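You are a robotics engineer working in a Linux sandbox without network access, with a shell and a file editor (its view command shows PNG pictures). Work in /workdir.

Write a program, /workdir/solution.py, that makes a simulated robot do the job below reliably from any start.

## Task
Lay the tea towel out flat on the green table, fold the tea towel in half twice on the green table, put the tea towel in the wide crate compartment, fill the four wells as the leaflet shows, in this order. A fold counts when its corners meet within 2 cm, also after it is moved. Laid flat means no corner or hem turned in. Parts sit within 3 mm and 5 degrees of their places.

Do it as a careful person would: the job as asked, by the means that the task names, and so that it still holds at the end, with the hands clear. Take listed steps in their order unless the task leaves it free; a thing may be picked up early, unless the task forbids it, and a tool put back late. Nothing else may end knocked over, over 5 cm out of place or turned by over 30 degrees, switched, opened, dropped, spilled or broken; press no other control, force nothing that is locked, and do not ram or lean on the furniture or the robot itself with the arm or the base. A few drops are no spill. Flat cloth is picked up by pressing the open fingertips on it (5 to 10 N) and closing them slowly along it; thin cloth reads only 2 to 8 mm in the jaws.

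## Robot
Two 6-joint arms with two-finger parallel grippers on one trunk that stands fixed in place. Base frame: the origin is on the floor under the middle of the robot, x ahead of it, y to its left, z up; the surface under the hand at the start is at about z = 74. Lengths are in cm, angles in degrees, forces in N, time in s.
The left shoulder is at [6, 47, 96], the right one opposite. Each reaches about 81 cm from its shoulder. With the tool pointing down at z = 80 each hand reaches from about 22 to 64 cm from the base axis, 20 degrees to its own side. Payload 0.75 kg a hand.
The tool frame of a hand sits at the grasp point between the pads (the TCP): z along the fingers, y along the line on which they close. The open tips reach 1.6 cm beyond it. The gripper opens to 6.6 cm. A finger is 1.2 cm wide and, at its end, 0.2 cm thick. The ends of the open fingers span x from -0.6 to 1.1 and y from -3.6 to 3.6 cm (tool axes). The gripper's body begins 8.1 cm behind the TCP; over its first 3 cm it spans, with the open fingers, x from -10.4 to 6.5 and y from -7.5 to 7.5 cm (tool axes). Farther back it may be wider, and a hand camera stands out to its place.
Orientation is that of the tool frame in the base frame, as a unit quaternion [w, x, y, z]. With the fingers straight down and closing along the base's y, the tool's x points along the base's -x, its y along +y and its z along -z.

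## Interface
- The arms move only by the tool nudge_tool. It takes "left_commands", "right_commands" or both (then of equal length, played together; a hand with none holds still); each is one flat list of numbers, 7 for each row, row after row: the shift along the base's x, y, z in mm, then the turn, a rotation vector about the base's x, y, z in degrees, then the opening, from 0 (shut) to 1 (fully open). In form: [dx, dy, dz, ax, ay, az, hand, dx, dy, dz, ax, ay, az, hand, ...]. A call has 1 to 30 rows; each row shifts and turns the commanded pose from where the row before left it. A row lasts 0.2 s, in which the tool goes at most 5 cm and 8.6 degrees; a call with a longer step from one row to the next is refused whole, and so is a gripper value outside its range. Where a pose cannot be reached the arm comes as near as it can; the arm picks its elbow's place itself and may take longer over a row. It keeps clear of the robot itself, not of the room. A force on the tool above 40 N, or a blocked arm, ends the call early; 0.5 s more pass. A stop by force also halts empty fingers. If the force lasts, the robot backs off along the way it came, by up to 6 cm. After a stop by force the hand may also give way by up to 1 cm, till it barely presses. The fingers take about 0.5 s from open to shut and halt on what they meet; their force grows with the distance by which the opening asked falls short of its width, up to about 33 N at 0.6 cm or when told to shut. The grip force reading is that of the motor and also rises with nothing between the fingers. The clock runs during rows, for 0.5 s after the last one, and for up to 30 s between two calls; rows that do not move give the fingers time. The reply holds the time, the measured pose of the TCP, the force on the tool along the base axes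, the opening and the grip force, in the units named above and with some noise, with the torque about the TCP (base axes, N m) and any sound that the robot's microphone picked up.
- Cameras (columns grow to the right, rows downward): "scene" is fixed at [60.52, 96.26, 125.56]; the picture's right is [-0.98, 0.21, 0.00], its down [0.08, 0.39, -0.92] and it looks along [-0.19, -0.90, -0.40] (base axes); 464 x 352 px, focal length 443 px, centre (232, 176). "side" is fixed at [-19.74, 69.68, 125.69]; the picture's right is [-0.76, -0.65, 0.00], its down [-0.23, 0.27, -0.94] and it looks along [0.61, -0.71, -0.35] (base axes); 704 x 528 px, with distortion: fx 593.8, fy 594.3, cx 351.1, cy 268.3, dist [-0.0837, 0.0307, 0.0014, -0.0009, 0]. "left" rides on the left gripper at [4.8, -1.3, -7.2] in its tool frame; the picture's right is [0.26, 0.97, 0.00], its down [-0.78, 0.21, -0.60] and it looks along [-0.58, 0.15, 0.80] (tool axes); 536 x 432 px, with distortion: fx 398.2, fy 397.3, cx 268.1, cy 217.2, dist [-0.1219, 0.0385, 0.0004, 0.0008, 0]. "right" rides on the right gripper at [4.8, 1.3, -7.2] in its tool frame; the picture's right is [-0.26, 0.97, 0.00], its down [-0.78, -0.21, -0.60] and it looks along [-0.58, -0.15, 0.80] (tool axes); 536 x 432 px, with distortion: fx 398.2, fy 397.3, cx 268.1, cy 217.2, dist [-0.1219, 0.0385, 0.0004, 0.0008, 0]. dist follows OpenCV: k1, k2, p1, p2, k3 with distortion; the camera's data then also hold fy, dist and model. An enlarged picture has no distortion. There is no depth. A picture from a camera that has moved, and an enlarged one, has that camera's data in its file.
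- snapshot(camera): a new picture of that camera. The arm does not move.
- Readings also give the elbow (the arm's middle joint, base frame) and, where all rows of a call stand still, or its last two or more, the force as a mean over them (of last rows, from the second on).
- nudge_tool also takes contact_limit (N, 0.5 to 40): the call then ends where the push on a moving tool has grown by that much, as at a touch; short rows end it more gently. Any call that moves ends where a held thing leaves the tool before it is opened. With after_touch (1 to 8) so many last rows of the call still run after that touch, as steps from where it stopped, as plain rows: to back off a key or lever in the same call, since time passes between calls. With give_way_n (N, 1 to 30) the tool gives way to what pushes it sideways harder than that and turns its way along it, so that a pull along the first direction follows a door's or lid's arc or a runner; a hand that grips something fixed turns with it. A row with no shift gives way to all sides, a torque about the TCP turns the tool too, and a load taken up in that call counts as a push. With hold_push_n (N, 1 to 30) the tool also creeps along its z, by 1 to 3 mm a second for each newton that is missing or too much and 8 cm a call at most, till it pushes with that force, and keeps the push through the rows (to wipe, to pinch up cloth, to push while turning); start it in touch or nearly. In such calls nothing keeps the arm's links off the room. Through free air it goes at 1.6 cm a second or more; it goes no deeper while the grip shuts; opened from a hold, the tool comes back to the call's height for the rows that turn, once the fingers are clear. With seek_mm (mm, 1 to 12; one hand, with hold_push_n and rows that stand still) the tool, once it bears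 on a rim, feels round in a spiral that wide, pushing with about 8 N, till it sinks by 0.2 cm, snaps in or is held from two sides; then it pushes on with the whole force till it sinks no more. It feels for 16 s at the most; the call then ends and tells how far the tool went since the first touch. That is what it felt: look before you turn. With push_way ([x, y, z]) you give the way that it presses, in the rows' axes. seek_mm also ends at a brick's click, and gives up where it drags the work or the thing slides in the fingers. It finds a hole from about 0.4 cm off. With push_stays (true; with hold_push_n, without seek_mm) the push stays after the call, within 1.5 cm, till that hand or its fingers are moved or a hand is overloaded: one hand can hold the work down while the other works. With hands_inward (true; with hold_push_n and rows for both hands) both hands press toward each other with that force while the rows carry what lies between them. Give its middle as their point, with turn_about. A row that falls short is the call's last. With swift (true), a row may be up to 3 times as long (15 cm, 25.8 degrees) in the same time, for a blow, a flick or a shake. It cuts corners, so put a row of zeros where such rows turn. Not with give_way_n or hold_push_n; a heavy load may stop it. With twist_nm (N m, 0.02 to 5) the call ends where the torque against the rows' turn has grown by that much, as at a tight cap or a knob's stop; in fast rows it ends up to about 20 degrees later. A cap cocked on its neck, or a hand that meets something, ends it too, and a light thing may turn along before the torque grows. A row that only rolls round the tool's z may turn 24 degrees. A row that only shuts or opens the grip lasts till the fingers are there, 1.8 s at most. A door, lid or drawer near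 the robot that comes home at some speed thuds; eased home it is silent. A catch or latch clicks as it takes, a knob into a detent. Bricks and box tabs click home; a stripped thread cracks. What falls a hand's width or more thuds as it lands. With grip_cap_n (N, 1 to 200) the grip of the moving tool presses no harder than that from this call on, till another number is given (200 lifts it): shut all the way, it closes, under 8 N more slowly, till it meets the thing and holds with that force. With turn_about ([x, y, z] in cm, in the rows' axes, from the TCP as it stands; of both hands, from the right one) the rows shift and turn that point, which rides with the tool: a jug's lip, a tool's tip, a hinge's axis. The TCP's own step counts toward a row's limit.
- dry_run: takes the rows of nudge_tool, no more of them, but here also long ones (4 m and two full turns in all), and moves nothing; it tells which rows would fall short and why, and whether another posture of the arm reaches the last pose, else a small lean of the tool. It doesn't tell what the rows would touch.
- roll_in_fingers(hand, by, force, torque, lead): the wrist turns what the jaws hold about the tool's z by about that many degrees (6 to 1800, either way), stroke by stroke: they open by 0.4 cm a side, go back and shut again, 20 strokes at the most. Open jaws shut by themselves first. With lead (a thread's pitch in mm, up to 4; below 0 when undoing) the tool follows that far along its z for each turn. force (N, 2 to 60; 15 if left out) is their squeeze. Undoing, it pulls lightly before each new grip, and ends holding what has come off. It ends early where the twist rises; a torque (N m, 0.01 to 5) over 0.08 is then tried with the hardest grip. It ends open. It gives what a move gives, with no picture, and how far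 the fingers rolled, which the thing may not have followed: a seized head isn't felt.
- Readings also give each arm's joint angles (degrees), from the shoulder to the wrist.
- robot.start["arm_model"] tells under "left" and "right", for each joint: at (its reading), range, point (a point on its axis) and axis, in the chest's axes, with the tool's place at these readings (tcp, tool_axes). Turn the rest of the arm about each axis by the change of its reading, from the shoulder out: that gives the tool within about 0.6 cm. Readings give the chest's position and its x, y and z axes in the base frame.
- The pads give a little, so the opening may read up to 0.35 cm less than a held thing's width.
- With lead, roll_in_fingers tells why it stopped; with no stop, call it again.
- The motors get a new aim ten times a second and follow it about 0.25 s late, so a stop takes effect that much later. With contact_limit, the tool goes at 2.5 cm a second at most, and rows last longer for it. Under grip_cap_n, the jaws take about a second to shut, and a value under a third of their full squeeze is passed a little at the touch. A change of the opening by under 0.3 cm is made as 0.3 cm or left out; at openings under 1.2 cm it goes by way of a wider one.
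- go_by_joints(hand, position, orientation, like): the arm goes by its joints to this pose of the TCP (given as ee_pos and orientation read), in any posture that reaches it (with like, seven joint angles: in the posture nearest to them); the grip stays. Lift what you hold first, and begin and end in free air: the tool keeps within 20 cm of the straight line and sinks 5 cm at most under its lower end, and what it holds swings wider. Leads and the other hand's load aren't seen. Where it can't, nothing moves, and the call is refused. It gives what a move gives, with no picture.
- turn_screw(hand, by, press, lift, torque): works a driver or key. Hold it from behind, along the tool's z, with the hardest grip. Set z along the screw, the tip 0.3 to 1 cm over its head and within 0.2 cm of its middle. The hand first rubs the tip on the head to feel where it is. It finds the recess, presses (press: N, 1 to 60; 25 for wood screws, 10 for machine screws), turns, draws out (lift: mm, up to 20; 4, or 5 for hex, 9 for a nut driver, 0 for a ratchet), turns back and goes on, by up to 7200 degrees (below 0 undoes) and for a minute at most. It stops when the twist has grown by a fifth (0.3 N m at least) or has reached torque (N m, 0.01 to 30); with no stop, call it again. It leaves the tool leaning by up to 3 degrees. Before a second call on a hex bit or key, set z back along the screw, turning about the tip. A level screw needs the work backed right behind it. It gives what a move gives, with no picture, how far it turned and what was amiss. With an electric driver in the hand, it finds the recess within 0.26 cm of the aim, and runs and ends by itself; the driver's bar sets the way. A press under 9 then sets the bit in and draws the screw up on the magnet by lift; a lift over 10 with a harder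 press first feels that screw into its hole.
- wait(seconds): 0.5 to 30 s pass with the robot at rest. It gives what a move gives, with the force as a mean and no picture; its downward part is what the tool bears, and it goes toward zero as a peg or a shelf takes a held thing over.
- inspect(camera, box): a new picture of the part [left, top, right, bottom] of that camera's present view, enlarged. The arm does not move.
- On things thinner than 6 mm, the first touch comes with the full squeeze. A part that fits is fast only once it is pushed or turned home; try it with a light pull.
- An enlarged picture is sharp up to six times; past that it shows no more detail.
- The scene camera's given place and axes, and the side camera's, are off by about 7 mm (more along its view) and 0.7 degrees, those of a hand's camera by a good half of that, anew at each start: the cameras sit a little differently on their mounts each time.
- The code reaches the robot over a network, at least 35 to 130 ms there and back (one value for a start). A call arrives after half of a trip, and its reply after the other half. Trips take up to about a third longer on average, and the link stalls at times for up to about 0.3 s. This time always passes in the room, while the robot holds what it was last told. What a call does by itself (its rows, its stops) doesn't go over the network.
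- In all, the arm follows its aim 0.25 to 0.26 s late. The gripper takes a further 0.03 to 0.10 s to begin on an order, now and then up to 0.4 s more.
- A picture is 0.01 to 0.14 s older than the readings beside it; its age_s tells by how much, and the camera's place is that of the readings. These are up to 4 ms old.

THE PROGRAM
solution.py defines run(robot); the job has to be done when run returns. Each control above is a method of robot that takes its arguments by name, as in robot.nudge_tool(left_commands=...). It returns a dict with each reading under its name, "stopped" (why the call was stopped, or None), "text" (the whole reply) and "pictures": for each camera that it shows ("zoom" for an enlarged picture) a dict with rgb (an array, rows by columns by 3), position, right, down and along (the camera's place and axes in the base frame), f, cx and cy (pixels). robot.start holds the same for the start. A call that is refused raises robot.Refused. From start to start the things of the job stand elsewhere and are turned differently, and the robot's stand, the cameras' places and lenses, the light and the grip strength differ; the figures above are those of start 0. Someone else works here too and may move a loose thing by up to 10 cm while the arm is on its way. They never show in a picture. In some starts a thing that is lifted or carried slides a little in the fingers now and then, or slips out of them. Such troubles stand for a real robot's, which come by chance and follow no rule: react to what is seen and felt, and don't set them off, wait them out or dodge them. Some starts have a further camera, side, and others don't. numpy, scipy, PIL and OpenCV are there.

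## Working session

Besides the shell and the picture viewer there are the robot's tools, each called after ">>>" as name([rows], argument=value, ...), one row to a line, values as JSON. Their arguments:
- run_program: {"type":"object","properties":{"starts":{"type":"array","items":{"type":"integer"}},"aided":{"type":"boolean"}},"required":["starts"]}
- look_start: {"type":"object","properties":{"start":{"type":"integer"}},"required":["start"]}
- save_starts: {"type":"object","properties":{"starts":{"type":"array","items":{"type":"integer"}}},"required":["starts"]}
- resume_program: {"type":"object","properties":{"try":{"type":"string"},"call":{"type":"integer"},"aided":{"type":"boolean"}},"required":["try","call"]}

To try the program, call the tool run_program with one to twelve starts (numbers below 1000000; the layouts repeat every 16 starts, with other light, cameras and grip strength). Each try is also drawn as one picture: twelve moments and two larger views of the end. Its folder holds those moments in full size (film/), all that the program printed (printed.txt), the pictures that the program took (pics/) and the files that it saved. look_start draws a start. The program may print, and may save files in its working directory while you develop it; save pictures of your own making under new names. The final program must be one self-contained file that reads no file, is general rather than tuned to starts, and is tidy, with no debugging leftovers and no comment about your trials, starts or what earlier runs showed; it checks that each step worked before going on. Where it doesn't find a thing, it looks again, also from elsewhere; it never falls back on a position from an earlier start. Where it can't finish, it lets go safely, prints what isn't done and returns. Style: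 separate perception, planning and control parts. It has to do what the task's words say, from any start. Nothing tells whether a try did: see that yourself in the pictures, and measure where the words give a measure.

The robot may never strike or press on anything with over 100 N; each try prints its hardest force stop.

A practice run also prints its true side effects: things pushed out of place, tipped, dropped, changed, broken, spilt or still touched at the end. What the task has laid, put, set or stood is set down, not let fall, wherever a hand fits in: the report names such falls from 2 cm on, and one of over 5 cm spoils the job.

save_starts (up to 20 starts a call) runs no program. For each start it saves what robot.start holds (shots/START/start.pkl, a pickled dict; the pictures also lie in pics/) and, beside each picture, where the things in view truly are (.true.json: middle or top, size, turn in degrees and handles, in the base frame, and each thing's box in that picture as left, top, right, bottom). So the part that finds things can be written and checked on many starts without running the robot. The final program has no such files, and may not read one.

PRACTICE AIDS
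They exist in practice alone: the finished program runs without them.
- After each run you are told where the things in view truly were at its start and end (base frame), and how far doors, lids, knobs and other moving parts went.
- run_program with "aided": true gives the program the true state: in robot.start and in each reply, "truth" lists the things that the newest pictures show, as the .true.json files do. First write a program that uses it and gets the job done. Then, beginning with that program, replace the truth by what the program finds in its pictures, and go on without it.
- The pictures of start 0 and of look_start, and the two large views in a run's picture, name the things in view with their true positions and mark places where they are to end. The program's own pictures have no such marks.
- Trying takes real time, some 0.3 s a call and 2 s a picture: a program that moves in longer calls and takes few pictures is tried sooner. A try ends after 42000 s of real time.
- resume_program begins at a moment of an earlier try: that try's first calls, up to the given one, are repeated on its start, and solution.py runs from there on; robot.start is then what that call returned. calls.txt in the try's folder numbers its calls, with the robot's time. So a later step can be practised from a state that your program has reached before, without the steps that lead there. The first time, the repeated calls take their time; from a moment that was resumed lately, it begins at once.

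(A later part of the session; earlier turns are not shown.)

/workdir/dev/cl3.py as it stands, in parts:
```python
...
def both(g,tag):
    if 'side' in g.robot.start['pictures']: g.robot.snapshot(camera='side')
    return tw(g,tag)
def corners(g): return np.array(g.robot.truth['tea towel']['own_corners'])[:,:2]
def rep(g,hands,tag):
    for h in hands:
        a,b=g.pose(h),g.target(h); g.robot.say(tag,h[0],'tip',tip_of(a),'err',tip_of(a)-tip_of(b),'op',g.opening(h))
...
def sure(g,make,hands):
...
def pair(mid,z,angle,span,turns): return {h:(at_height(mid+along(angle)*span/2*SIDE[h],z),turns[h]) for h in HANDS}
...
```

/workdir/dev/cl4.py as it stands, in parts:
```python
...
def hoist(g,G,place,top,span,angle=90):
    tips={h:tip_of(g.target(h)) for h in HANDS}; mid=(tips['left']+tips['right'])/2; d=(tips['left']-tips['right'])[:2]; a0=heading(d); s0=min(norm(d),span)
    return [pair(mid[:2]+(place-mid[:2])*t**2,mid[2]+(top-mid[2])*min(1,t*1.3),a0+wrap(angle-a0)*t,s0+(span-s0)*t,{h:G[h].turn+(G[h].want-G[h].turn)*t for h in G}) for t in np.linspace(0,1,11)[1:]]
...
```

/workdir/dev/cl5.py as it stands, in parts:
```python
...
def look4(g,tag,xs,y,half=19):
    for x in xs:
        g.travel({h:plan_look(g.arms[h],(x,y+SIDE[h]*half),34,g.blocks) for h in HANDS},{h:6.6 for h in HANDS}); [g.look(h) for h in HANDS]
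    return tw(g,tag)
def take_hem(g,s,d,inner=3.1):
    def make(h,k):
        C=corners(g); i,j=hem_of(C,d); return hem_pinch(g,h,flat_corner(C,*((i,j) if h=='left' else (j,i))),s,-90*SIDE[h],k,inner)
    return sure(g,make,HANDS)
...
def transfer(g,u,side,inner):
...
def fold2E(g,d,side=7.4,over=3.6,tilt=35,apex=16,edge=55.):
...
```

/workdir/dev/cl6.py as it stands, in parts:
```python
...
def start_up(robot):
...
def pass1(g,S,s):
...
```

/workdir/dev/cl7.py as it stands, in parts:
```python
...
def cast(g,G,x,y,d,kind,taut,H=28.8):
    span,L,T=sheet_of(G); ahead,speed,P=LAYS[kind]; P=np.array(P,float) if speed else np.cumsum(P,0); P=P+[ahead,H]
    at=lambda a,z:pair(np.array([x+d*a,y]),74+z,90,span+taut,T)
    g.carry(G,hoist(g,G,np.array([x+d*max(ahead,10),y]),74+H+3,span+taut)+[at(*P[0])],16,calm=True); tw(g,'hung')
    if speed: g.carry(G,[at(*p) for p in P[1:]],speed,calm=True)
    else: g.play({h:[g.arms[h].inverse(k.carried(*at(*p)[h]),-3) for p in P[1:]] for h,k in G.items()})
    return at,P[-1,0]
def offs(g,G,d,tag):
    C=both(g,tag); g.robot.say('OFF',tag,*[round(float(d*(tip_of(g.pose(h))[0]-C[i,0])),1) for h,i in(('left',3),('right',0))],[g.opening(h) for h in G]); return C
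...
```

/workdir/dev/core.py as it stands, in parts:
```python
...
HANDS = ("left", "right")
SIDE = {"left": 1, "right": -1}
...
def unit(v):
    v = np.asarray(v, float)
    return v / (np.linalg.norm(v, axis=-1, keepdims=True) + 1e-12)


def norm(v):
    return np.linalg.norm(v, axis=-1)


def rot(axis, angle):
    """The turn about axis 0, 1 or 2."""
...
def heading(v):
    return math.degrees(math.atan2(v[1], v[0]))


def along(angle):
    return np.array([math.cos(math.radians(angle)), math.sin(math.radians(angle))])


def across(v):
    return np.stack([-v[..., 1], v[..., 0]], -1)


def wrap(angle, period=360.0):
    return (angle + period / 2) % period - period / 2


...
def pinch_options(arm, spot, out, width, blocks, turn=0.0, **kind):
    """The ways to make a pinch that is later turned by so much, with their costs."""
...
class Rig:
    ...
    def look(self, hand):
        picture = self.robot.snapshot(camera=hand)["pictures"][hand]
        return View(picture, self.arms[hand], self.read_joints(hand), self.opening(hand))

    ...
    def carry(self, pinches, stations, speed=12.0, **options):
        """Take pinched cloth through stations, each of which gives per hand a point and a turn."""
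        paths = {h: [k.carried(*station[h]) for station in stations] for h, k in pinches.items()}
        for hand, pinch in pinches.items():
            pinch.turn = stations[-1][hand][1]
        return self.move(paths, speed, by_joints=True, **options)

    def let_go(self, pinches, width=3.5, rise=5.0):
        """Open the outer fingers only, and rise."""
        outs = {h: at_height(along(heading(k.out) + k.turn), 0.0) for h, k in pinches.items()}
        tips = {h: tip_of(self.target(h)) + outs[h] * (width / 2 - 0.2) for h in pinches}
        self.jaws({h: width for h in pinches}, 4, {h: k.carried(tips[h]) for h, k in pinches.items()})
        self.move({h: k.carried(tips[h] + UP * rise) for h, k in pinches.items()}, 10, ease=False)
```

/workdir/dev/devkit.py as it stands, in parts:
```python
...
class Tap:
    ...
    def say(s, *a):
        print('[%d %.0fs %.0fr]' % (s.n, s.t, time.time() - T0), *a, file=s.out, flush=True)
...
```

```bash
cd /workdir; cat src/b_view.py; cat dev/tools.py dev/ov.py dev/show.py dev/t9.py dev/fake.py
```

```text
# ======================================================================================
# Perception: pictures and self-calibration
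# ======================================================================================

def sample(image, uv):
    """Bilinear values of a float image at the pixels uv."""
    return ndimage.map_coordinates(image, [uv[..., 1], uv[..., 0]], order=1, mode="nearest")


def disc(radius):
    return cv2.getStructuringElement(cv2.MORPH_ELLIPSE, (2 * radius + 1, 2 * radius + 1))


def grown(mask, radius):
    return cv2.dilate(mask.astype(np.uint8), disc(radius)) > 0


def shrunk(mask, radius):
    return cv2.erode(mask.astype(np.uint8), disc(radius)) > 0


class View:
    """A hand camera's picture; its place follows the arm's latest calibration."""

    def __init__(self, picture, arm, q, opening):
        self.arm, self.q, self.opening = arm, q, opening
        self.rgb = np.ascontiguousarray(picture["rgb"], np.uint8)
        self.size = np.array(self.rgb.shape[1::-1])
        self.focal = np.array([picture["f"], picture.get("fy", picture["f"])])
        self.centre = np.array([picture["cx"], picture["cy"]])
        self.dist = np.array(picture.get("dist", np.zeros(5)), float)
        tool = arm.forward(q)
        axes = Rotation.from_matrix(np.array([picture[k] for k in ("right", "down", "along")]).T).as_matrix()
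        self.mount = Pose(tool.R.T @ (picture["position"] - tool.p), tool.R.T @ axes)
        self.cached = (None, None)

    def camera_with(self, errors):
        tool = self.arm.forward(self.q + self.arm.offset(self.q, errors))
        return Pose(tool.p + tool.R @ (self.mount.p + errors[9:12]), tool.R @ turn_matrix(errors[6:9]) @ self.mount.R)

    @property
    def camera(self):
        if self.cached[0] is not self.arm.errors:
            self.cached = (self.arm.errors, self.camera_with(self.arm.errors))
        return self.cached[1]

    def project(self, points, camera=None):
        """Pixels of points; those far outside the view land far outside the picture."""
        camera = camera or self.camera
        local = (points - camera.p) @ camera.R
        xy = np.clip(local[..., :2] / np.maximum(local[..., 2:], 1e-3), -3, 3)
        x, y = xy[..., 0], xy[..., 1]
        k1, k2, p1, p2, _ = self.dist
        r2 = x * x + y * y
        radial = 1 + k1 * r2 + k2 * r2 * r2
        bent = np.stack([x * radial + 2 * p1 * x * y + p2 * (r2 + 2 * x * x),
                         y * radial + 2 * p2 * x * y + p1 * (r2 + 2 * y * y)], -1)
        return bent * self.focal + self.centre

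    def local_rays(self, uv):
        K = np.array([[self.focal[0], 0, self.centre[0]], [0, self.focal[1], self.centre[1]], [0, 0, 1]])
        xy = cv2.undistortPoints(np.asarray(uv, float).reshape(-1, 1, 2), K, self.dist).reshape(-1, 2)
        return unit(at_height(xy, 1.0))

    def on_plane(self, uv, z):
        """Where the pixels' lines of sight meet the level z."""
        rays = self.local_rays(uv) @ self.camera.R.T
        return self.camera.p + rays * ((z - self.camera.p[2]) / np.minimum(rays[:, 2], -1e-3))[:, None]

    def inside(self, uv, border=2):
        return ((uv >= border) & (uv <= self.size - 1 - border)).all(-1)

    @cached_property
    def smooth(self):
        return cv2.GaussianBlur(self.rgb.astype(np.float32), (0, 0), 0.8)

    @cached_property
    def fingers(self):
        """The pixels that the hand's own fingers hide."""
        dark = shrunk(self.smooth.max(2) < 70, 2)
        labels = cv2.connectedComponents(dark.astype(np.uint8))[1]
        keep = [k for k in np.unique(np.r_[labels[-1], labels[150:, 0], labels[150:, -1]]) if k]
        return grown(np.isin(labels, keep), 7)

    @cached_property
    def features(self):
        """Lines of sight, descriptors and weights of the picture's keypoints."""
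        sift = cv2.SIFT_create(900, contrastThreshold=0.012, enable_precise_upscale=True)
        points, descriptors = sift.detectAndCompute(cv2.cvtColor(self.rgb, cv2.COLOR_RGB2GRAY),
                                                    (~self.fingers).astype(np.uint8))
        if len(points) < 2:
            return None
        return (self.local_rays([k.pt for k in points]), np.sqrt(descriptors / descriptors.sum(1, keepdims=True)),
                1 / np.hypot(1, np.array([k.size for k in points]) / 6))


class Matches:
    """Keypoints seen in two pictures each: their lines of sight have to meet."""

    def __init__(self, views):
        self.views = [v for v in views if v.features]
        rows = []
        for (a, first), (b, second) in itertools.combinations(enumerate(self.views), 2):
            likeness = first.features[1] @ second.features[1].T
            best = likeness.argmax(1)
            gaps = np.sqrt(np.maximum(2 - 2 * np.partition(likeness, -2, axis=1)[:, -2:], 1e-9))
            i = np.flatnonzero((likeness.argmax(0)[best] == np.arange(len(best))) & (gaps[:, 1] < 0.75 * gaps[:, 0]))
            if len(i) >= 8:
                weight = np.minimum(first.features[2][i], second.features[2][best[i]]) * min(1.0, (60 / len(i)) ** 0.5)
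                rows.append(np.c_[np.tile([a, b], (len(i), 1)), first.features[0][i], second.features[0][best[i]], weight])
        table = np.vstack(rows) if rows else np.zeros((0, 9))
        self.first, self.second = table[:, :2].T.astype(int)
        self.rays, self.weight = (table[:, 2:5], table[:, 5:8]), table[:, 8]

    def misses(self, cameras):
        """By how many pixels each pair of lines of sight misses."""
        p, R = (np.array(part) for part in zip(*(cameras[v] for v in self.views)))
        a = np.einsum("nij,nj->ni", R[self.first], self.rays[0])
        b = np.einsum("nij,nj->ni", R[self.second], self.rays[1])
        base = p[self.second] - p[self.first]
        spread = np.sqrt((np.cross(a, base) ** 2).sum(1) + (np.cross(b, base) ** 2).sum(1) + 1e-9)
        return (np.cross(a, b) * base).sum(1) / spread * 400


def robust_step(residuals, x, scale, spread, mean=0.0):
    """One Gauss-Newton step on residuals(x) -> (misses, weights), with a prior on x."""
    r, weight = residuals(x)
    J = np.array([(residuals(x + 1e-3 * e)[0] - r) / 1e-3 for e in np.eye(len(x))]).T
    W = (weight / scale / (1 + (r / scale) ** 2)) ** 2
    information = J.T @ (J * W[:, None]) + np.diag(1 / spread ** 2)
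    return x - np.linalg.solve(information, J.T @ (W * r) + (x - mean) / spread ** 2), information


def calibrate_by_features(arms, matches):
    """Set the arms' errors so that the matches fit; returns the share that does."""
    def residuals(x):
        errors = dict(zip(HANDS, np.split(x, 2)))
        return matches.misses({v: v.camera_with(errors[v.arm.hand]) for v in matches.views}), matches.weight / 2

    x = np.concatenate([arms[h].errors for h in HANDS])
    for scale in np.repeat([20, 8, 3, 1.2, 0.6], 3):
        x = robust_step(residuals, x, scale, np.tile(Arm.ERROR_SPREAD, 2))[0]
    for hand, errors in zip(HANDS, np.split(x, 2)):
        arms[hand].errors = errors
    return np.mean(abs(residuals(x)[0]) < 1.2)
import pickle,json,glob,numpy as np,cv2
from PIL import Image
from scipy.spatial.transform import Rotation as Rot
def truth(s):
    seen={}
    for f in sorted(glob.glob(f'/workdir/shots/{s%16}/pics/*.true.json')):
        for t in json.load(open(f))['things']: seen[t['name']]=t
    return seen
def start(s): return pickle.load(open(f'/workdir/shots/{s}/start.pkl','rb'))
def camR(p): return np.array([p['right'],p['down'],p['along']]).T
def proj(p,X,R=None,c=None):
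    R=camR(p) if R is None else R; c=p['position'] if c is None else c
    Y=(np.asarray(X,float)-c)@R; x=Y[...,0]/Y[...,2]; y=Y[...,1]/Y[...,2]
    k1,k2,p1,p2,k3=p.get('dist',[0]*5); r2=x*x+y*y; k=1+k1*r2+k2*r2*r2
    return np.stack([p['f']*(x*k+2*p1*x*y+p2*(r2+2*x*x))+p['cx'],p.get('fy',p['f'])*(y*k+p1*(r2+2*y*y)+2*p2*x*y)+p['cy']],-1)
def shape(t):
    a,b,h=np.array(t['size'])/2; n=t['name']
    th=np.linspace(0,2*np.pi,48)
    if n=='candle tin': P=[(a*np.cos(u),a*np.sin(u),z) for u in th for z in(-h,h)]
    elif 'bottle' in n: P=[(r*np.cos(u),r*np.sin(u),z) for u in th for r,z in((a,-h),(a,1.0),(1.0,h))]
    else: P=[(x,y,z) for x in(-a,a) for y in(-b,b) for z in(-h,h)]
    return Rot.from_euler('z',t['yaw'],degrees=True).apply(P)+t['centre']
def sheet(ims,cols,out,scale=1):
    ims=[np.asarray(Image.open(i).convert('RGB')) if isinstance(i,str) else i for i in ims]
    ims=[np.dstack([i]*3) if i.ndim==2 else i for i in ims]
    if scale!=1: ims=[cv2.resize(i,None,fx=scale,fy=scale,interpolation=cv2.INTER_AREA if scale<1 else cv2.INTER_CUBIC) for i in ims]
    h=max(i.shape[0] for i in ims); w=max(i.shape[1] for i in ims)
    W=np.zeros((h*((len(ims)+cols-1)//cols),w*cols,3),np.uint8)
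    for k,i in enumerate(ims): W[(k//cols)*h:(k//cols)*h+i.shape[0],(k%cols)*w:(k%cols)*w+i.shape[1]]=i
    Image.fromarray(W).save('/workdir/view/'+out)
np.set_printoptions(precision=2,suppress=True,linewidth=220)
def load(run,core,cal=None):
    """views of a run, with the call number and the truth of the moment"""
    import os
    L=pickle.load(open(f'/workdir/runs/{run}/log.pkl','rb')); st=L[0][2]
    s=int(run.split('start')[1].split('_')[0])
    if 'arm_model' not in st: st=start(s%16)
    arms={h:core.Arm(h,st) for h in core.HANDS}
    f=f'/workdir/runs/{run}/cal.pkl'
    if not os.path.exists(f): f=f'/workdir/runs/005_start{s}/cal.pkl'
    for h,e in (cal or pickle.load(open(f,'rb'))).items(): arms[h].errors=e
    out=[]; last=L[0][2]; T={}
    for i,(n,kw,r) in enumerate(L):
        if 'left_ee_pos' in r: last=r
        T=dict(T,**{t['name']:t for t in r.get('truth',[])})
        if n=='snapshot' and kw['camera'] in core.HANDS:
            h=kw['camera']; v=core.View(r['pictures'][h],arms[h],np.array(last[h+'_joint angles'])[core.Arm.JOINTS],last[h+'_opening']); v.n=i; v.truth=T; out.append(v)
    return arms,out
def rect(v,z,x0,x1,y0,y1,res=.2):
    X,Y=np.meshgrid(np.arange(x1,x0,-res),np.arange(y1,y0,-res),indexing='ij')
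    u=v.project(np.dstack([X,Y,np.full_like(X,z)])).astype(np.float32)
    return cv2.remap(v.rgb,u[...,0],u[...,1],cv2.INTER_LINEAR)
# usage: ov.py run tag-regex [starts] [x0,x1,y0,y1] [res] [cols]: top-down picture from the last two hand views before each matching state
import sys,re,os
from an2 import *
import core
run=sys.argv[1]; only=sys.argv[3].split(',') if len(sys.argv)>3 and sys.argv[3] else None
x0,x1,y0,y1=map(float,(sys.argv[4] if len(sys.argv)>4 and sys.argv[4] else '21,63,-18,38').split(',')); res=float(sys.argv[5]) if len(sys.argv)>5 else .15
ims=[]
for d in runs(run):
    s=d.split('start')[1]
    if only and s not in only: continue
    f=f'/workdir/runs/012_start{s}/cal.pkl'; cal=pickle.load(open(f,'rb')) if os.path.exists(f) and not os.path.exists(d+'/cal.pkl') else None
    arms,V=load(os.path.basename(d),core,cal)
    for t,C,n,*_ in states(d):
        if not re.match(sys.argv[2],t): continue
        X,Y=np.meshgrid(np.arange(x1,x0,-res),np.arange(y1,y0,-res),indexing='ij'); G=np.dstack([X,Y,X*0+74.2]); acc=np.zeros(X.shape+(3,)); W=np.zeros(X.shape)
        for v in [v for v in V if n-int(os.environ.get("B",3))<=v.n<=n]:
            u=v.project(G).astype(np.float32); rm=lambda a:cv2.remap(a.astype(np.float32),u[...,0],u[...,1],cv2.INTER_LINEAR)
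            ok=rm(~v.fingers)>.99; dd=G-v.camera.p; w=ok*(-dd[...,2]/np.linalg.norm(dd,axis=-1))**40+1e-18*ok; acc+=rm(v.rgb)*w[...,None]; W+=w
        im=(acc/np.maximum(W,1e-25)[...,None]).astype(np.uint8).copy()
        for i,c in enumerate(C): cv2.circle(im,(int((y1-c[1])/res),int((x1-c[0])/res)),3,[(0,255,255),(0,0,255),(255,0,255),(255,255,0)][i])
        cv2.putText(im,f'{s} {t}',(4,16),0,.55,(255,255,0),2); ims.append(im)
sheet(ims,int(sys.argv[6]) if len(sys.argv)>6 else 5,'a.png')
import sys,re,glob
run=sys.argv[1]; pat=re.compile(sys.argv[2]); only=sys.argv[3].split(',') if len(sys.argv)>3 and sys.argv[3] else None
for d in sorted(glob.glob(f'/workdir/runs/{run}_start*'),key=lambda d:int(d.split('start')[1].split('_')[0])):
    s=d.split('start')[1]
    if only and s not in only: continue
    print('==',s)
    for l in open(d+'/dev.txt').read().replace('\n ',' ').split('\n'):
        if pat.search(l): print(re.sub(r' +',' ',l.replace(', 74.1]',']').replace(', ',' '))[:int(sys.argv[4]) if len(sys.argv)>4 else 170])
from fake import *
import os,time
for n in map(int,sys.argv[1:]):
    os.makedirs(f'/tmp/start{n}',exist_ok=True); os.chdir(f'/tmp/start{n}'); t0=time.time()
    f=Fake(n%16); sol.np.set_printoptions(precision=2)
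    def tw(g,tag):
        x=36; T=g.robot.truth['tea towel']; C={'let go':[(59,-10),(29,-10),(31,17),(53,0)],'lay':[(59,-10.5),(29,-10.5),(29,34.5),(59,34.5)],'flipped':[(x,-10),(x,-10),(x+1,35),(x+1,35)],'overhang':[(30,13.6)]*2+[(30,58)]*2,'FOLD2':[(30,13.6)]*4,'SKID':[(33.5,-9)]*4}.get(tag[:7] if 'flipped' in tag else tag)
        if C: g.robot.truth['tea towel']=dict(T,own_corners=[list(c)+[74] for c in C],corners=[[30,-9,74],[52,-9,74],[52,6,74],[30,6,74]])
        return np.array(g.robot.truth['tea towel']['own_corners'],float)[:,:2]
    sol.tw=tw; sol.run(f); print(n,f.t,time.time()-t0)
"""kinematic stand-in for dry checks"""
import sys,pickle,numpy as np,importlib.util
from tools import start,truth,Rot
spec=importlib.util.spec_from_file_location('sol','/workdir/solution.py'); sol=importlib.util.module_from_spec(spec); spec.loader.exec_module(sol)
class Fake:
    Refused=RuntimeError
    def __init__(s,n):
        s.start=dict(start(n)); s.start['truth']=list(truth(n).values()); s.r=dict(s.start); s.g=sol.Rig(s); s.aim=dict(s.g.aim); s.t=0
    def nudge_tool(s,**kw):
        r=dict(s.r,stopped=None,text='',pictures={}); r.pop('arm_model',0); r.pop('truth',0)
        for h in sol.HANDS:
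            rows=np.reshape(kw.get(h+'_commands',[]),(-1,7)); a=s.g.arms[h]
            for row in rows:
                k=3 if kw.get('swift') else 1; assert sol.norm(row[:3])<=50*k and sol.norm(row[3:6])<=8.6*k and 0<=row[6]<=1,row
                s.aim[h]=sol.Pose(s.aim[h].p+row[:3]/10,sol.turn_matrix(row[3:6])@s.aim[h].R); q=a.inverse(s.aim[h],-12)
                assert q is not None,(h,s.aim[h])
                if ((q<a.low)|(q>a.high)).any(): print('limit',h,q)
                F=a.sag(q)-a.rest_error(q,1); q=np.clip(np.array(r[h+'_joint angles'])[a.JOINTS],q+a.sag(q)-F,q+a.sag(q)+F); r[h+'_joint angles']=list(np.insert(q,2,0)); r[h+'_opening']=max(.2,row[6]*6.6)
                P=a.forward(q); r[h+'_ee_pos']=list(P.p); r[h+'_orientation']=list(np.roll(Rot.from_matrix(P.R).as_quat(),1))
            if len(rows): n=len(rows)
        s.t+=n*.2+.6; r['t']=s.t; s.r=r; return r
    def snapshot(s,camera): return dict(pictures={camera:s.start['pictures'][camera]})
```

```bash
cd /workdir/dev; for r in 014 015 016 017 018; do echo "#### $r"; python3 show.py $r 'GAP[12s3]|variant' '' 130 | grep -v "^$" | awk '/^==/{printf "\n%s ",$2;next}{ if($0~/GAP1/){sub(/.*GAP1/,"G1");printf "%s ",$0} else if($0~/variant/){sub(/.*variant/,"");printf "%s ",$0} else {printf "%s=%s ",$4,$NF}}'; echo; done; cat e12.py e13.py e14.py| cut -c1-330; cat an2.py
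```

```text
#### 014

3  {'swing': 0 'sweep': 1.0 'drop': 0.8 'side': 7.6} G1 [-1. 0.] [1.2 1.2] GAP2=4.38 
5  {'swing': 0 'sweep': 1.0 'drop': 1.8 'side': 7.6} G1 [ 1.1 -0.3] [2.6 2.1] 
19  {'swing': 45 'sweep': 0.0 'drop': 1.8 'side': 7.6} G1 [-1. 0.3] [1.7 1.9] 
21  {'swing': 45 'sweep': 1.0 'drop': 0.8 'side': 7.6} G1 [-0.6 -0.2] [0.8 0.9] 
35  {'swing': 0 'sweep': 1.0 'drop': 0.8 'side': 5.5} G1 [ 3.7 -0.9] [0.9 2.6] GAP2=17.04 GAP3=32.45 
37  {'swing': 0 'sweep': 0.0 'drop': 1.8 'side': 5.5} G1 [1.9 1.1] [-0.1 3.1] GAP2=3.61 GAP3=18.94 
51  {'swing': 45 'sweep': 1.0 'drop': 1.8 'side': 5.5} G1 [ 0.4 -0.3] [1. 0.] 
53  {'swing': 45 'sweep': 1.0 'drop': 0.8 'side': 5.5} G1 [-0.1 -0.2] [1.8 0.8] GAP2=6.3 
67  {'swing': 0 'sweep': 0.0 'drop': 0.8 'side': 7.6} G1 [ 1.2 -0.3] [1.3 1.4] GAP2=4.3 
69  {'swing': 0 'sweep': 1.0 'drop': 1.8 'side': 7.6} G1 [ 2.2 -1. ] [1.4 1.8] GAP2=5.81 GAP3=15.27 
83  {'swing': 45 'sweep': 1.0 'drop': 1.8 'side': 7.6} G1 [ 0.4 -0.3] [2.4 1.6] 
85  {'swing': 45 'sweep': 0.0 'drop': 0.8 'side': 7.6} G1 [-0.3 -0.1] [2.6 0.9] 
#### 015

3  {'s': 5.0 'apex': 0.95 'side': 7.4 'kind': 'T3' 'tilt': 40 'a2': 17} G1 [-1.6 -2.2] [2. 2.2] GAP2=5.14 GAPs=4.83 GAP3=21.42 
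5  {'s': 5.0 'apex': 1.05 'side': 7.4 'kind': 'T1' 'tilt': 40 'a2': 17} G1 [ 1.2 -0.7] [1.1 1.3] GAP2=1.91 GAPs=1.98 GAP3=1.71 
19  {'s': 7.5 'apex': 0.95 'side': 7.4 'kind': 'T4' 'tilt': 40 'a2': 15} 
21  {'s': 7.5 'apex': 1.05 'side': 5.0 'kind': 'T3' 'tilt': 40 'a2': 15} G1 [ 2.4 -3.8] [0.5 2.6] GAP2=10.12 GAPs=10.08 GAP3=11.28 
35  {'s': 5.0 'apex': 0.95 'side': 5.0 'kind': 'T1' 'tilt': 40 'a2': 17} G1 [ 6.5 -1.6] [0.9 2.5] GAP2=10.26 GAPs=10.28 GAP3=8.63 
37  {'s': 5.0 'apex': 1.05 'side': 5.0 'kind': 'T4' 'tilt': 40 'a2': 17} G1 [ 2.5 -0.4] [4.3 7.7] GAP2=16.63 GAPs=17.3 GAP3=15.83 
51  {'s': 7.5 'apex': 0.95 'side': 7.4 'kind': 'T3' 'tilt': 25 'a2': 15} G1 [ 0.3 -2.5] [1.5 2.4] GAP2=2.73 GAPs=2.78 GAP3=9.85 
53  {'s': 7.5 'apex': 1.05 'side': 7.4 'kind': 'T1' 'tilt': 25 'a2': 15} 
67  {'s': 5.0 'apex': 0.95 'side': 7.4 'kind': 'T4' 'tilt': 25 'a2': 17} 
69  {'s': 5.0 'apex': 1.05 'side': 5.0 'kind': 'T3' 'tilt': 25 'a2': 17} G1 [-0.2 -1. ] [-1.1 0.9] 
83  {'s': 7.5 'apex': 0.95 'side': 5.0 'kind': 'T1' 'tilt': 25 'a2': 15} Traceback=line 
85  {'s': 7.5 'apex': 1.05 'side': 5.0 'kind': 'T4' 'tilt': 25 'a2': 15} 
#### 016

3  {'s': 1.7 'apex': 0.85 'speed': 9 'side': 7.4 'inner': 3.6} G1 [ -0.9 -44.7] [ 0.9 44.7] 
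5  {'s': 1.7 'apex': 1.0 'speed': 9 'side': 5.0 'inner': 3.6} G1 [ 1.1 -43.3] [-1.1 43.3] 
19  {'s': 2.4 'apex': 0.85 'speed': 9 'side': 7.4 'inner': 4.2} G1 [ 2.1 -45. ] [-2.1 45. ] 
21  {'s': 2.4 'apex': 1.0 'speed': 9 'side': 5.0 'inner': 4.2} G1 [ 2.1 -45.1] [-2.1 45.1] 
35  {'s': 3.1 'apex': 0.85 'speed': 9 'side': 7.4 'inner': 3.6} G1 [ -8.1 -44.5] [ 8.1 44.5] 
37  {'s': 3.1 'apex': 1.0 'speed': 9 'side': 5.0 'inner': 3.6} G1 [ 2.5 -44.5] [-2.5 44.5] 
51  {'s': 1.7 'apex': 1.0 'speed': 16 'side': 7.4 'inner': 4.2} 
53  {'s': 1.7 'apex': 0.85 'speed': 16 'side': 5.0 'inner': 4.2} G1 [ 0. -44.7] [ 0. 44.7] 
67  {'s': 2.4 'apex': 1.0 'speed': 16 'side': 7.4 'inner': 3.6} G1 [ 0.9 -43.9] [-0.9 43.9] 
69  {'s': 2.4 'apex': 0.85 'speed': 16 'side': 5.0 'inner': 3.6} G1 [ 4.6 -44.8] [-4.6 44.8] 
83  {'s': 3.1 'apex': 1.0 'speed': 16 'side': 7.4 'inner': 4.2} G1 [ 0.9 -44.5] [-0.9 44.5] 
85  {'s': 3.1 'apex': 0.85 'speed': 16 'side': 5.0 'inner': 4.2} G1 [ 4.1 -44.4] [-4.1 44.4] 
#### 017

3  slow 
5  soft 
19  pump 
21  fling 
35  soft 
37  pump 
51  fling 
53  slow 
67  pump 
69  fling 
83  slow 
85  soft 
#### 018

3  {'taut': 0 'more': 0} G1 [-1.7 0.1] [0.6 1. ] GAP2=2.43 GAPs=2.35 GAP3=4.07 
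5  {'taut': 0 'more': 0.5} G1 [-1.1 0.8] [-2.6 1.3] GAP2=4.27 GAPs=4.4 GAP3=3.38 
19  {'taut': 1.5 'more': 0} G1 [5.6 0.7] [2.6 1.3] 
21  {'taut': 1.5 'more': 0.5} G1 [0. 1.2] [-2.1 1.7] GAP2=6.86 GAPs=6.16 GAP3=26.06 
35  {'taut': 0 'more': 0} G1 [-4.8 -0.2] [-6.3 2.8] 
37  {'taut': 0 'more': 0.5} G1 [-2.5 0.2] [0. 1.1] GAP2=12.17 GAPs=12.17 GAP3=9.48 
51  {'taut': 1.5 'more': 0} G1 [-1.4 0.1] [-0.8 0.6] 
53  {'taut': 1.5 'more': 0.5} G1 [-3.8 0.5] [1.2 0.7] 
67  {'taut': 0 'more': 0} G1 [-0.9 5.2] [2.1 1.8] 
69  {'taut': 0 'more': 0.5} G1 [-2.2 3.3] [3.4 2.1] 
83  {'taut': 1.5 'more': 0} G1 [-0.2 2.9] [-1.1 2.1] GAP2=5.79 GAPs=6.82 GAP3=31.01 
85  {'taut': 1.5 'more': 0.5} G1 [-2.8 0. ] [-1.9 1.1] GAP2=4.12 GAPs=4.22 GAP3=2.63 
def fold1(g,swing,sweep,drop,y=9.5):
    G=sure(g,lambda h,k:corner_pinch(g,h,flat_corner(corners(g),*((2,1) if h=='left' else (1,2))),-90*SIDE[h],k,[swing],sweep=sweep),HANDS); tw(g,'gripped'); rep(g,G,'gripped')
    span=45.3-sum(k.inset[0] for k in G.values()); L=30.4-np.mean([k.inset[1] for k in G.values()]); R=L-15.2; T={h:G[h].want for h in G}; x0=27.5; g.robot.say('inset',[k.inset for k in G.values()])
    at=lambda d,z:pair(np.array([x0+d,y]),74+z,90,span,T)
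    g.carry(G,hoist(g,G,np.array([36,y]),74+L+3,span)+[at(0,L+3)],14,rest=3); both(g,'hung')
    g.carry(G,[at(1,L+1.5),at(9,L-3),at(9+R+2,R-3)],10); C=tw(g,'flipped'); [g.look(h) for h in G]
    def aim(h,C):
        c=flat_corner(C,*((3,0) if h=='left' else (0,3))); return c.p+c.a*G[h].inset[0]+c.b*G[h].inset[1],c.b
    arc=lambda C,d,z:{h:(at_height(aim(h,C)[0]+aim(h,C)[1]*d,74+z),T[h]) for h in G}
    g.carry(G,[arc(C,R,.85*R),arc(C,.55*R,.72*R)],10); [g.look(h) for h in G]
    g.carry(G,[arc(C,.28*R,.52*R)],10); [g.look(h) for h in G]; C=tw(g,'over')
    g.carry(G,[arc(C,.06*R,.25*R),arc(C,0,drop+.2)],7); rep(g,G,'down'); g.robot.say('aim',[aim(h,C)[0] for h in G]); tw(g,'held1')
    g.let_go(G,rise=9); [g.look(h) for h in G]; C=look_over(g,'FOLD1',(38,y),30,15); g.robot.say('GAP1',C[2]-C[3],C[1]-C[0])
def end_pinch(g,h,e,u,inner,layers,turn,sweep):
    opts=list(pinch_options(g.arms[h],e+u*inner,-u,min(6.4,inner+1.7),g.blocks,turn,layers=layers,sweep=sweep))
    if not opts: raise Failure('no end pinch %s'%e)
    p=min(opts,key=lambda o:o[0])[1]; p.inner=inner; return p
def fold2(g,side,brush,sweep,drop):
    h='right'
    def make(h,k):
        C=corners(g); R,Lf=(C[0]+C[1])/2,(C[2]+C[3])/2; u=unit(Lf-R); return end_pinch(g,h,R-across(u)*side,u,3.2+.3*k,2,0,sweep)
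    g.travel({'left':HOME['left']},ease=False); G=sure(g,make,[h]); k=G[h]; g.look(h); tw(g,'gripped2'); turn=wrap(-90-heading(k.out)); L=45-k.inner; R=L-22.5; p=tip_of(g.target(h)); x=37.5; y0=-15.5
    at=lambda d,z:{h:(np.array([x,y0+d,74+z]),turn)}
    g.carry(G,[at(p[1]-y0+3,10),at(15,30),at(14,L+3),at(0,L+3)],14,rest=4); both(g,'hung2')
    g.carry(G,[at(1,L+1.5),at(brush,L-3),at(brush+R,R-3)],10); C=both(g,'flipped2'); g.look(h)
    def arc(C,d,z):
        c=(C[2]+C[3])/2; u=unit(np.array([x-side,y0+brush+R])-c); return {h:(at_height(c-across(u)*side+u*(k.inner+d),74+z),turn+wrap(heading(u)-90))}
    g.carry(G,[arc(C,R,.85*R),arc(C,.55*R,.72*R)],10); g.look(h)
    g.carry(G,[arc(C,.28*R,.52*R)],10); g.look(h); C=tw(g,'over2')
    g.carry(G,[arc(C,.06*R,.25*R),arc(C,0,drop+.5)],7); rep(g,G,'down'); g.robot.say('aim',arc(C,0,0)[h]); tw(g,'held2')
    g.let_go(G,rise=9); g.look(h); C=tw(g,'FOLD2'); g.robot.say('GAP2',C-C.mean(0),round(norm(C[:,None]-C).max(),2))
    c=C.mean(0)+[7,8]
    g.travel({'left':viewing_pose('left',(*c,74),30,tool_axes(-50,10)),'right':HOME['right']},{h:6.6 for h in HANDS}); g.look('left')
    g.travel({'left':HOME['left'],'right':viewing_pose('right',(c[0]-3,c[1]-4,74),24,tool_axes(50,5))}); g.look('right')
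def transfer(g,side,sweep,drop):
    h='right'; box=np.array([42,-30.5]); u=np.array([0,1.])
    def make(h,k):
        C=corners(g); return end_pinch(g,h,np.array([C[:,0].mean()+side,C[:,1].min()]),u,3.4+.3*k+min(1,np.ptp(C[:,1])),4,90,sweep)
    G=sure(g,make,[h]); k=G[h]; g.look(h); tw(g,'gripped3'); p=tip_of(g.target(h)); L=22.5-k.inner; a=box[0]-15; b=box[0]+11.6-k.inner; y=box[1]+side-7.6
    at=lambda x,y,z,t=1:{h:(np.array([x,y,74.5+z]),90*t)}
    g.carry(G,[at(p[0],p[1]+2,8,0),at(p[0],p[1]+8,L+2,0),at(p[0],p[1]+6,L+6,.1),at((p[0]+a)/2,(p[1]+y)/2,L+6,.5),at(a,y,L+6)],10,rest=3); both(g,'hang3')
    g.carry(G,[at(a,y,L+2.5),at(a+(b-a)*.25,y,L-1),at(a+(b-a)*.75,y,8),at(b,y,3.5),at(b,y,drop)],8); both(g,'held3')
    g.let_go(G,2.8,10); C=tw(g,'MOVED'); g.robot.say('GAP3',C-C.mean(0),round(norm(C[:,None]-C).max(),2))
    g.travel({h:viewing_pose(h,(*box,74),32,tool_axes(20,-5))},{h:6.6}); g.look(h); both(g,'end')
def main(robot):
    g,S,K=start_up(robot); swing=(0,45)[K//2%2]; sweep=(1.,0.)[K%3==2]; drop=(.8,1.8)[(K+K//2)%2]; side=(7.6,5.5)[K//4%2]
    robot.say('variant',dict(swing=swing,sweep=sweep,drop=drop,side=side))
    flatten(g,S,sweep,drop=drop); robot.say('FLAT CALL',robot.n); fold1(g,swing,sweep,drop); robot.say('FOLD1 CALL',robot.n)
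    fold2(g,side,9,sweep,drop); robot.say('FOLD2 CALL',robot.n); transfer(g,(7.6,5.5)[K%2],sweep,drop)
def main(robot):
    g,S,K=start_up(robot); s=(5.,7.5)[K//2%2]; apex=(.95,1.05)[K%2]; side=(7.4,5.)[K//3%2]; kind=('T3','T1','T4')[K%3]; tilt=(40,25)[K//6]; a2=(17,15)[K//2%2]
    robot.say('variant',dict(s=s,apex=apex,side=side,kind=kind,tilt=tilt,a2=a2))
    flatten(g,S,s); robot.say('FLAT CALL',robot.n); fold1(g,s,.8,apex); robot.say('FOLD1 CALL',robot.n)
    u=fold2E(g,side,3.6,tilt,a2); robot.say('FOLD2 CALL',robot.n); transfer(g,kind,u)
def main(robot):
    g,S,K=start_up(robot); J=K//2; s=(1.7,2.4,3.1)[J%3]; apex=(.85,1.)[(J//3+K)%2]; speed=(9,16)[J//3]; side=(7.4,5.)[K%2]; inner=(3.6,4.2)[J%2]
    robot.say('variant',dict(s=s,apex=apex,speed=speed,side=side,inner=inner))
    d=flatten(g,S,s,speed); robot.say('FLAT CALL',robot.n); fold1(g,s,d,apex,speed); robot.say('FOLD1 CALL',robot.n)
    C=corners(g)
    if max(norm(C-C[::-1]))>3: return
    u=fold2E(g,d); robot.say('FOLD2 CALL',robot.n); transfer(g,u,side,inner)
import sys,re,glob,numpy as np
from tools import *
def states(d):
    out=[]
    for l in open(d+'/dev.txt'):
        m=re.match(r'\[(\d+) (\d+)s \d+r\] (.*?) open (\S+) top (\S+) (\[\[.*\]\])',l)
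        if m: out.append((m[3],np.array(eval(m[6])),int(m[1]),float(m[4]),float(m[5])))
    return out
def runs(run): return sorted(glob.glob(f'/workdir/runs/{run}_start*'),key=lambda d:int(d.split('start')[1].split('_')[0]))
def skew(C,held=None):
    u=C[2]+C[3]-C[0]-C[1]; v=C[0]+C[3]-C[1]-C[2]
    return -np.degrees(np.arcsin(u@v/np.linalg.norm(u)/np.linalg.norm(v)))
if __name__=='__main__':
  for d in runs(sys.argv[1]):
    print(d.split('start')[1],' | '.join('%s %.1f (%s)'%(t,skew(C),' '.join('%.1f'%x for x in np.linalg.norm(C-np.roll(C,-1,0),axis=1))) for t,C,*_ in states(d) if re.match(sys.argv[2],t)))
```

```bash
cd /workdir; cat > dev/cl8.py <<'EOF'
def lay_back(g,G,y,x=63.5):
    at,a=cast(g,G,x,y,-1,'quick',0)
    g.carry(G,[at(32.3,2.6),at(33.5,1.2)],12); offs(g,G,-1,'laid'); g.let_go(G); return look4(g,'lay',(56,33),y)
def centre_fold(g,d,w,s,speed,y=13.):
    def make(h,k):
        C=corners(g); L,R=(C[2]+C[3])/2,(C[0]+C[1])/2
        # aim by the stiff corners and the hems' mean direction
        u=unit(C[3]-C[0]+C[2]-C[1]); c=(C[0]+C[2])/2; u=unit(unit(C[2]-C[0])@rot(2,0)[:2,:2]); u=along(heading(u)-math.degrees(math.atan2(30.4,45.1))) if True else u
        if abs(norm(C-np.roll(C,1,0))-[45,30.3,45,30.3]).max()<.9: u=unit(L-R); c=C.mean(0)
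        mid=c+u*SIDE[h]*(22.55-s); out=-across(u)*d; ww=w+.6*k
        opts=list(pinch_options(g.arms[h],mid-out*ww/2,out,ww,g.blocks,wrap(90-heading(u)),sweep=0.))
        p=min(opts,key=lambda o:o[0])[1]; p.want=wrap(90-heading(u)); p.mid=mid; return p
    G=sure(g,make,HANDS); rep(g,G,'arch'); g.robot.say('mids',[k.mid for k in G.values()]); [g.look(h) for h in G]; both(g,'gripped')
    span=norm(G['left'].mid-G['right'].mid); T={h:G[h].want for h in G}; x0=39.5-d*11.5
    at=lambda a,z:pair(np.array([x0+d*a,y]),74+z,90,span,T); mid=(G['left'].mid+G['right'].mid)/2
    g.carry(G,hoist(g,G,mid,74+17.5,span)+[at(0,17.5)],12,calm=True); [g.look(h) for h in G]; both(g,'hungC')
    g.carry(G,[at(2,15.5),at(7,13),at(11,10.3),at(19,2.6),at(20.5,1.2)],speed); rep(g,G,'down'); [g.look(h) for h in G]; both(g,'held1')
    g.let_go(G,rise=7); C=look4(g,'FOLD1',(39,),y); g.robot.say('GAP1',C[2]-C[3],C[1]-C[0]); return C
EOF
cat > dev/e17.py <<'EOF'
def main(robot):
    g,S,K=start_up(robot); J=K//2; d=(-1,1)[(J+K)%2]; w=(3.4,5.2)[J%2]; s=(1.8,2.6,3.4)[J%3]; speed=(10,16)[J//3]; side=(7.4,6.)[K%2]
    robot.say('variant',dict(d=d,w=w,s=s,speed=speed,side=side)); y=12
    C=lay_back(g,pass1(g,S,2.2),y)
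    if max(abs(norm(C-np.roll(C,1,0))-[45,30.3,45,30.3]))>1.9:
        robot.say('AGAIN'); G=take_hem(g,2.2,1,3.2); C=lay_back(g,G,y)
    robot.say('FLAT CALL',robot.n)
    C=centre_fold(g,d,w,s,speed); robot.say('FOLD1 CALL',robot.n)
    if max(norm(C[1]-C[0]),norm(C[2]-C[3]))>3.2: return
    u=fold2E(g,d); robot.say('FOLD2 CALL',robot.n); transfer(g,u,side,3.6)
EOF
python3 - <<'EOF'
import re
p='/workdir/dev/cl8.py'; s=open(p).read()
s=s.replace("u=unit(C[3]-C[0]+C[2]-C[1]); c=(C[0]+C[2])/2; u=unit(unit(C[2]-C[0])@rot(2,0)[:2,:2]); u=along(heading(u)-math.degrees(math.atan2(30.4,45.1))) if True else u","c=(C[0]+C[2])/2; u=along(heading(C[2]-C[0])-math.degrees(math.atan2(30.4,45.1)))")
open(p,'w').write(s)
EOF
dev/build.sh dev/devkit.py dev/cals2.py dev/cl3.py dev/cl4.py dev/cl5.py dev/cl6.py dev/cl7.py dev/cl8.py dev/e17.py; cd dev; python3 t9.py 3 5 19 21 2>&1 | tail -30; python3 an2.py 018 'lay$'; python3 an2.py 016 'lay$'
```

```text
3 220.79999999999995 1.8284168243408203
5 195.40000000000003 1.7079768180847168
19 221.39999999999998 1.7993838787078857
21 194.8 1.697096347808838
3 lay 1.6 (29.8 44.7 31.2 45.6)
5 lay 3.0 (30.2 44.4 27.1 43.8)
19 lay 5.3 (30.1 43.1 28.0 42.9)
21 lay 2.2 (29.9 44.2 28.3 44.6)
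35 lay 2.5 (26.7 44.1 30.4 45.4)
37 lay 1.8 (31.0 44.4 29.3 44.7)
51 lay 0.8 (28.3 43.9 26.7 45.4)
53 lay 2.5 (29.9 44.2 31.0 44.7)
67 lay 1.2 (28.4 43.3 31.0 45.6)
69 lay 7.2 (30.0 45.0 29.3 41.1)
83 lay 3.2 (29.6 43.0 29.3 44.5)
85 lay 0.6 (31.2 44.9 31.5 45.6)
3 lay 1.0 (26.9 44.3 29.1 44.6) | lay -1.3 (21.3 45.1 24.9 43.6)
5 lay 3.1 (30.0 42.2 31.4 45.5) | lay 6.9 (23.9 43.2 26.9 43.5)
19 lay 3.7 (27.7 41.9 30.7 45.8) | lay 4.2 (22.1 42.4 29.7 44.0)
21 lay 1.8 (30.8 43.3 31.2 45.6) | lay 1.8 (30.4 45.2 30.8 43.9)
35 lay 2.5 (23.6 42.1 25.8 45.5) | lay -1.6 (26.5 45.3 24.8 44.9)
37 lay 2.4 (31.3 43.1 30.0 45.3) | lay 0.3 (26.0 44.6 25.7 42.6)
51 
53 lay 2.0 (31.2 43.3 31.1 45.3) | lay 1.3 (22.4 44.9 23.8 43.7)
67 lay 0.6 (24.9 44.5 22.3 45.2) | lay 5.2 (23.3 44.8 24.4 44.6)
69 lay 4.2 (31.1 44.5 27.3 44.9) | lay 5.3 (22.4 44.0 26.3 44.0)
83 lay -0.1 (30.6 44.0 30.2 45.4)
85 lay 0.6 (31.3 42.2 30.9 45.6) | lay 2.6 (28.1 43.5 31.3 45.0)
```

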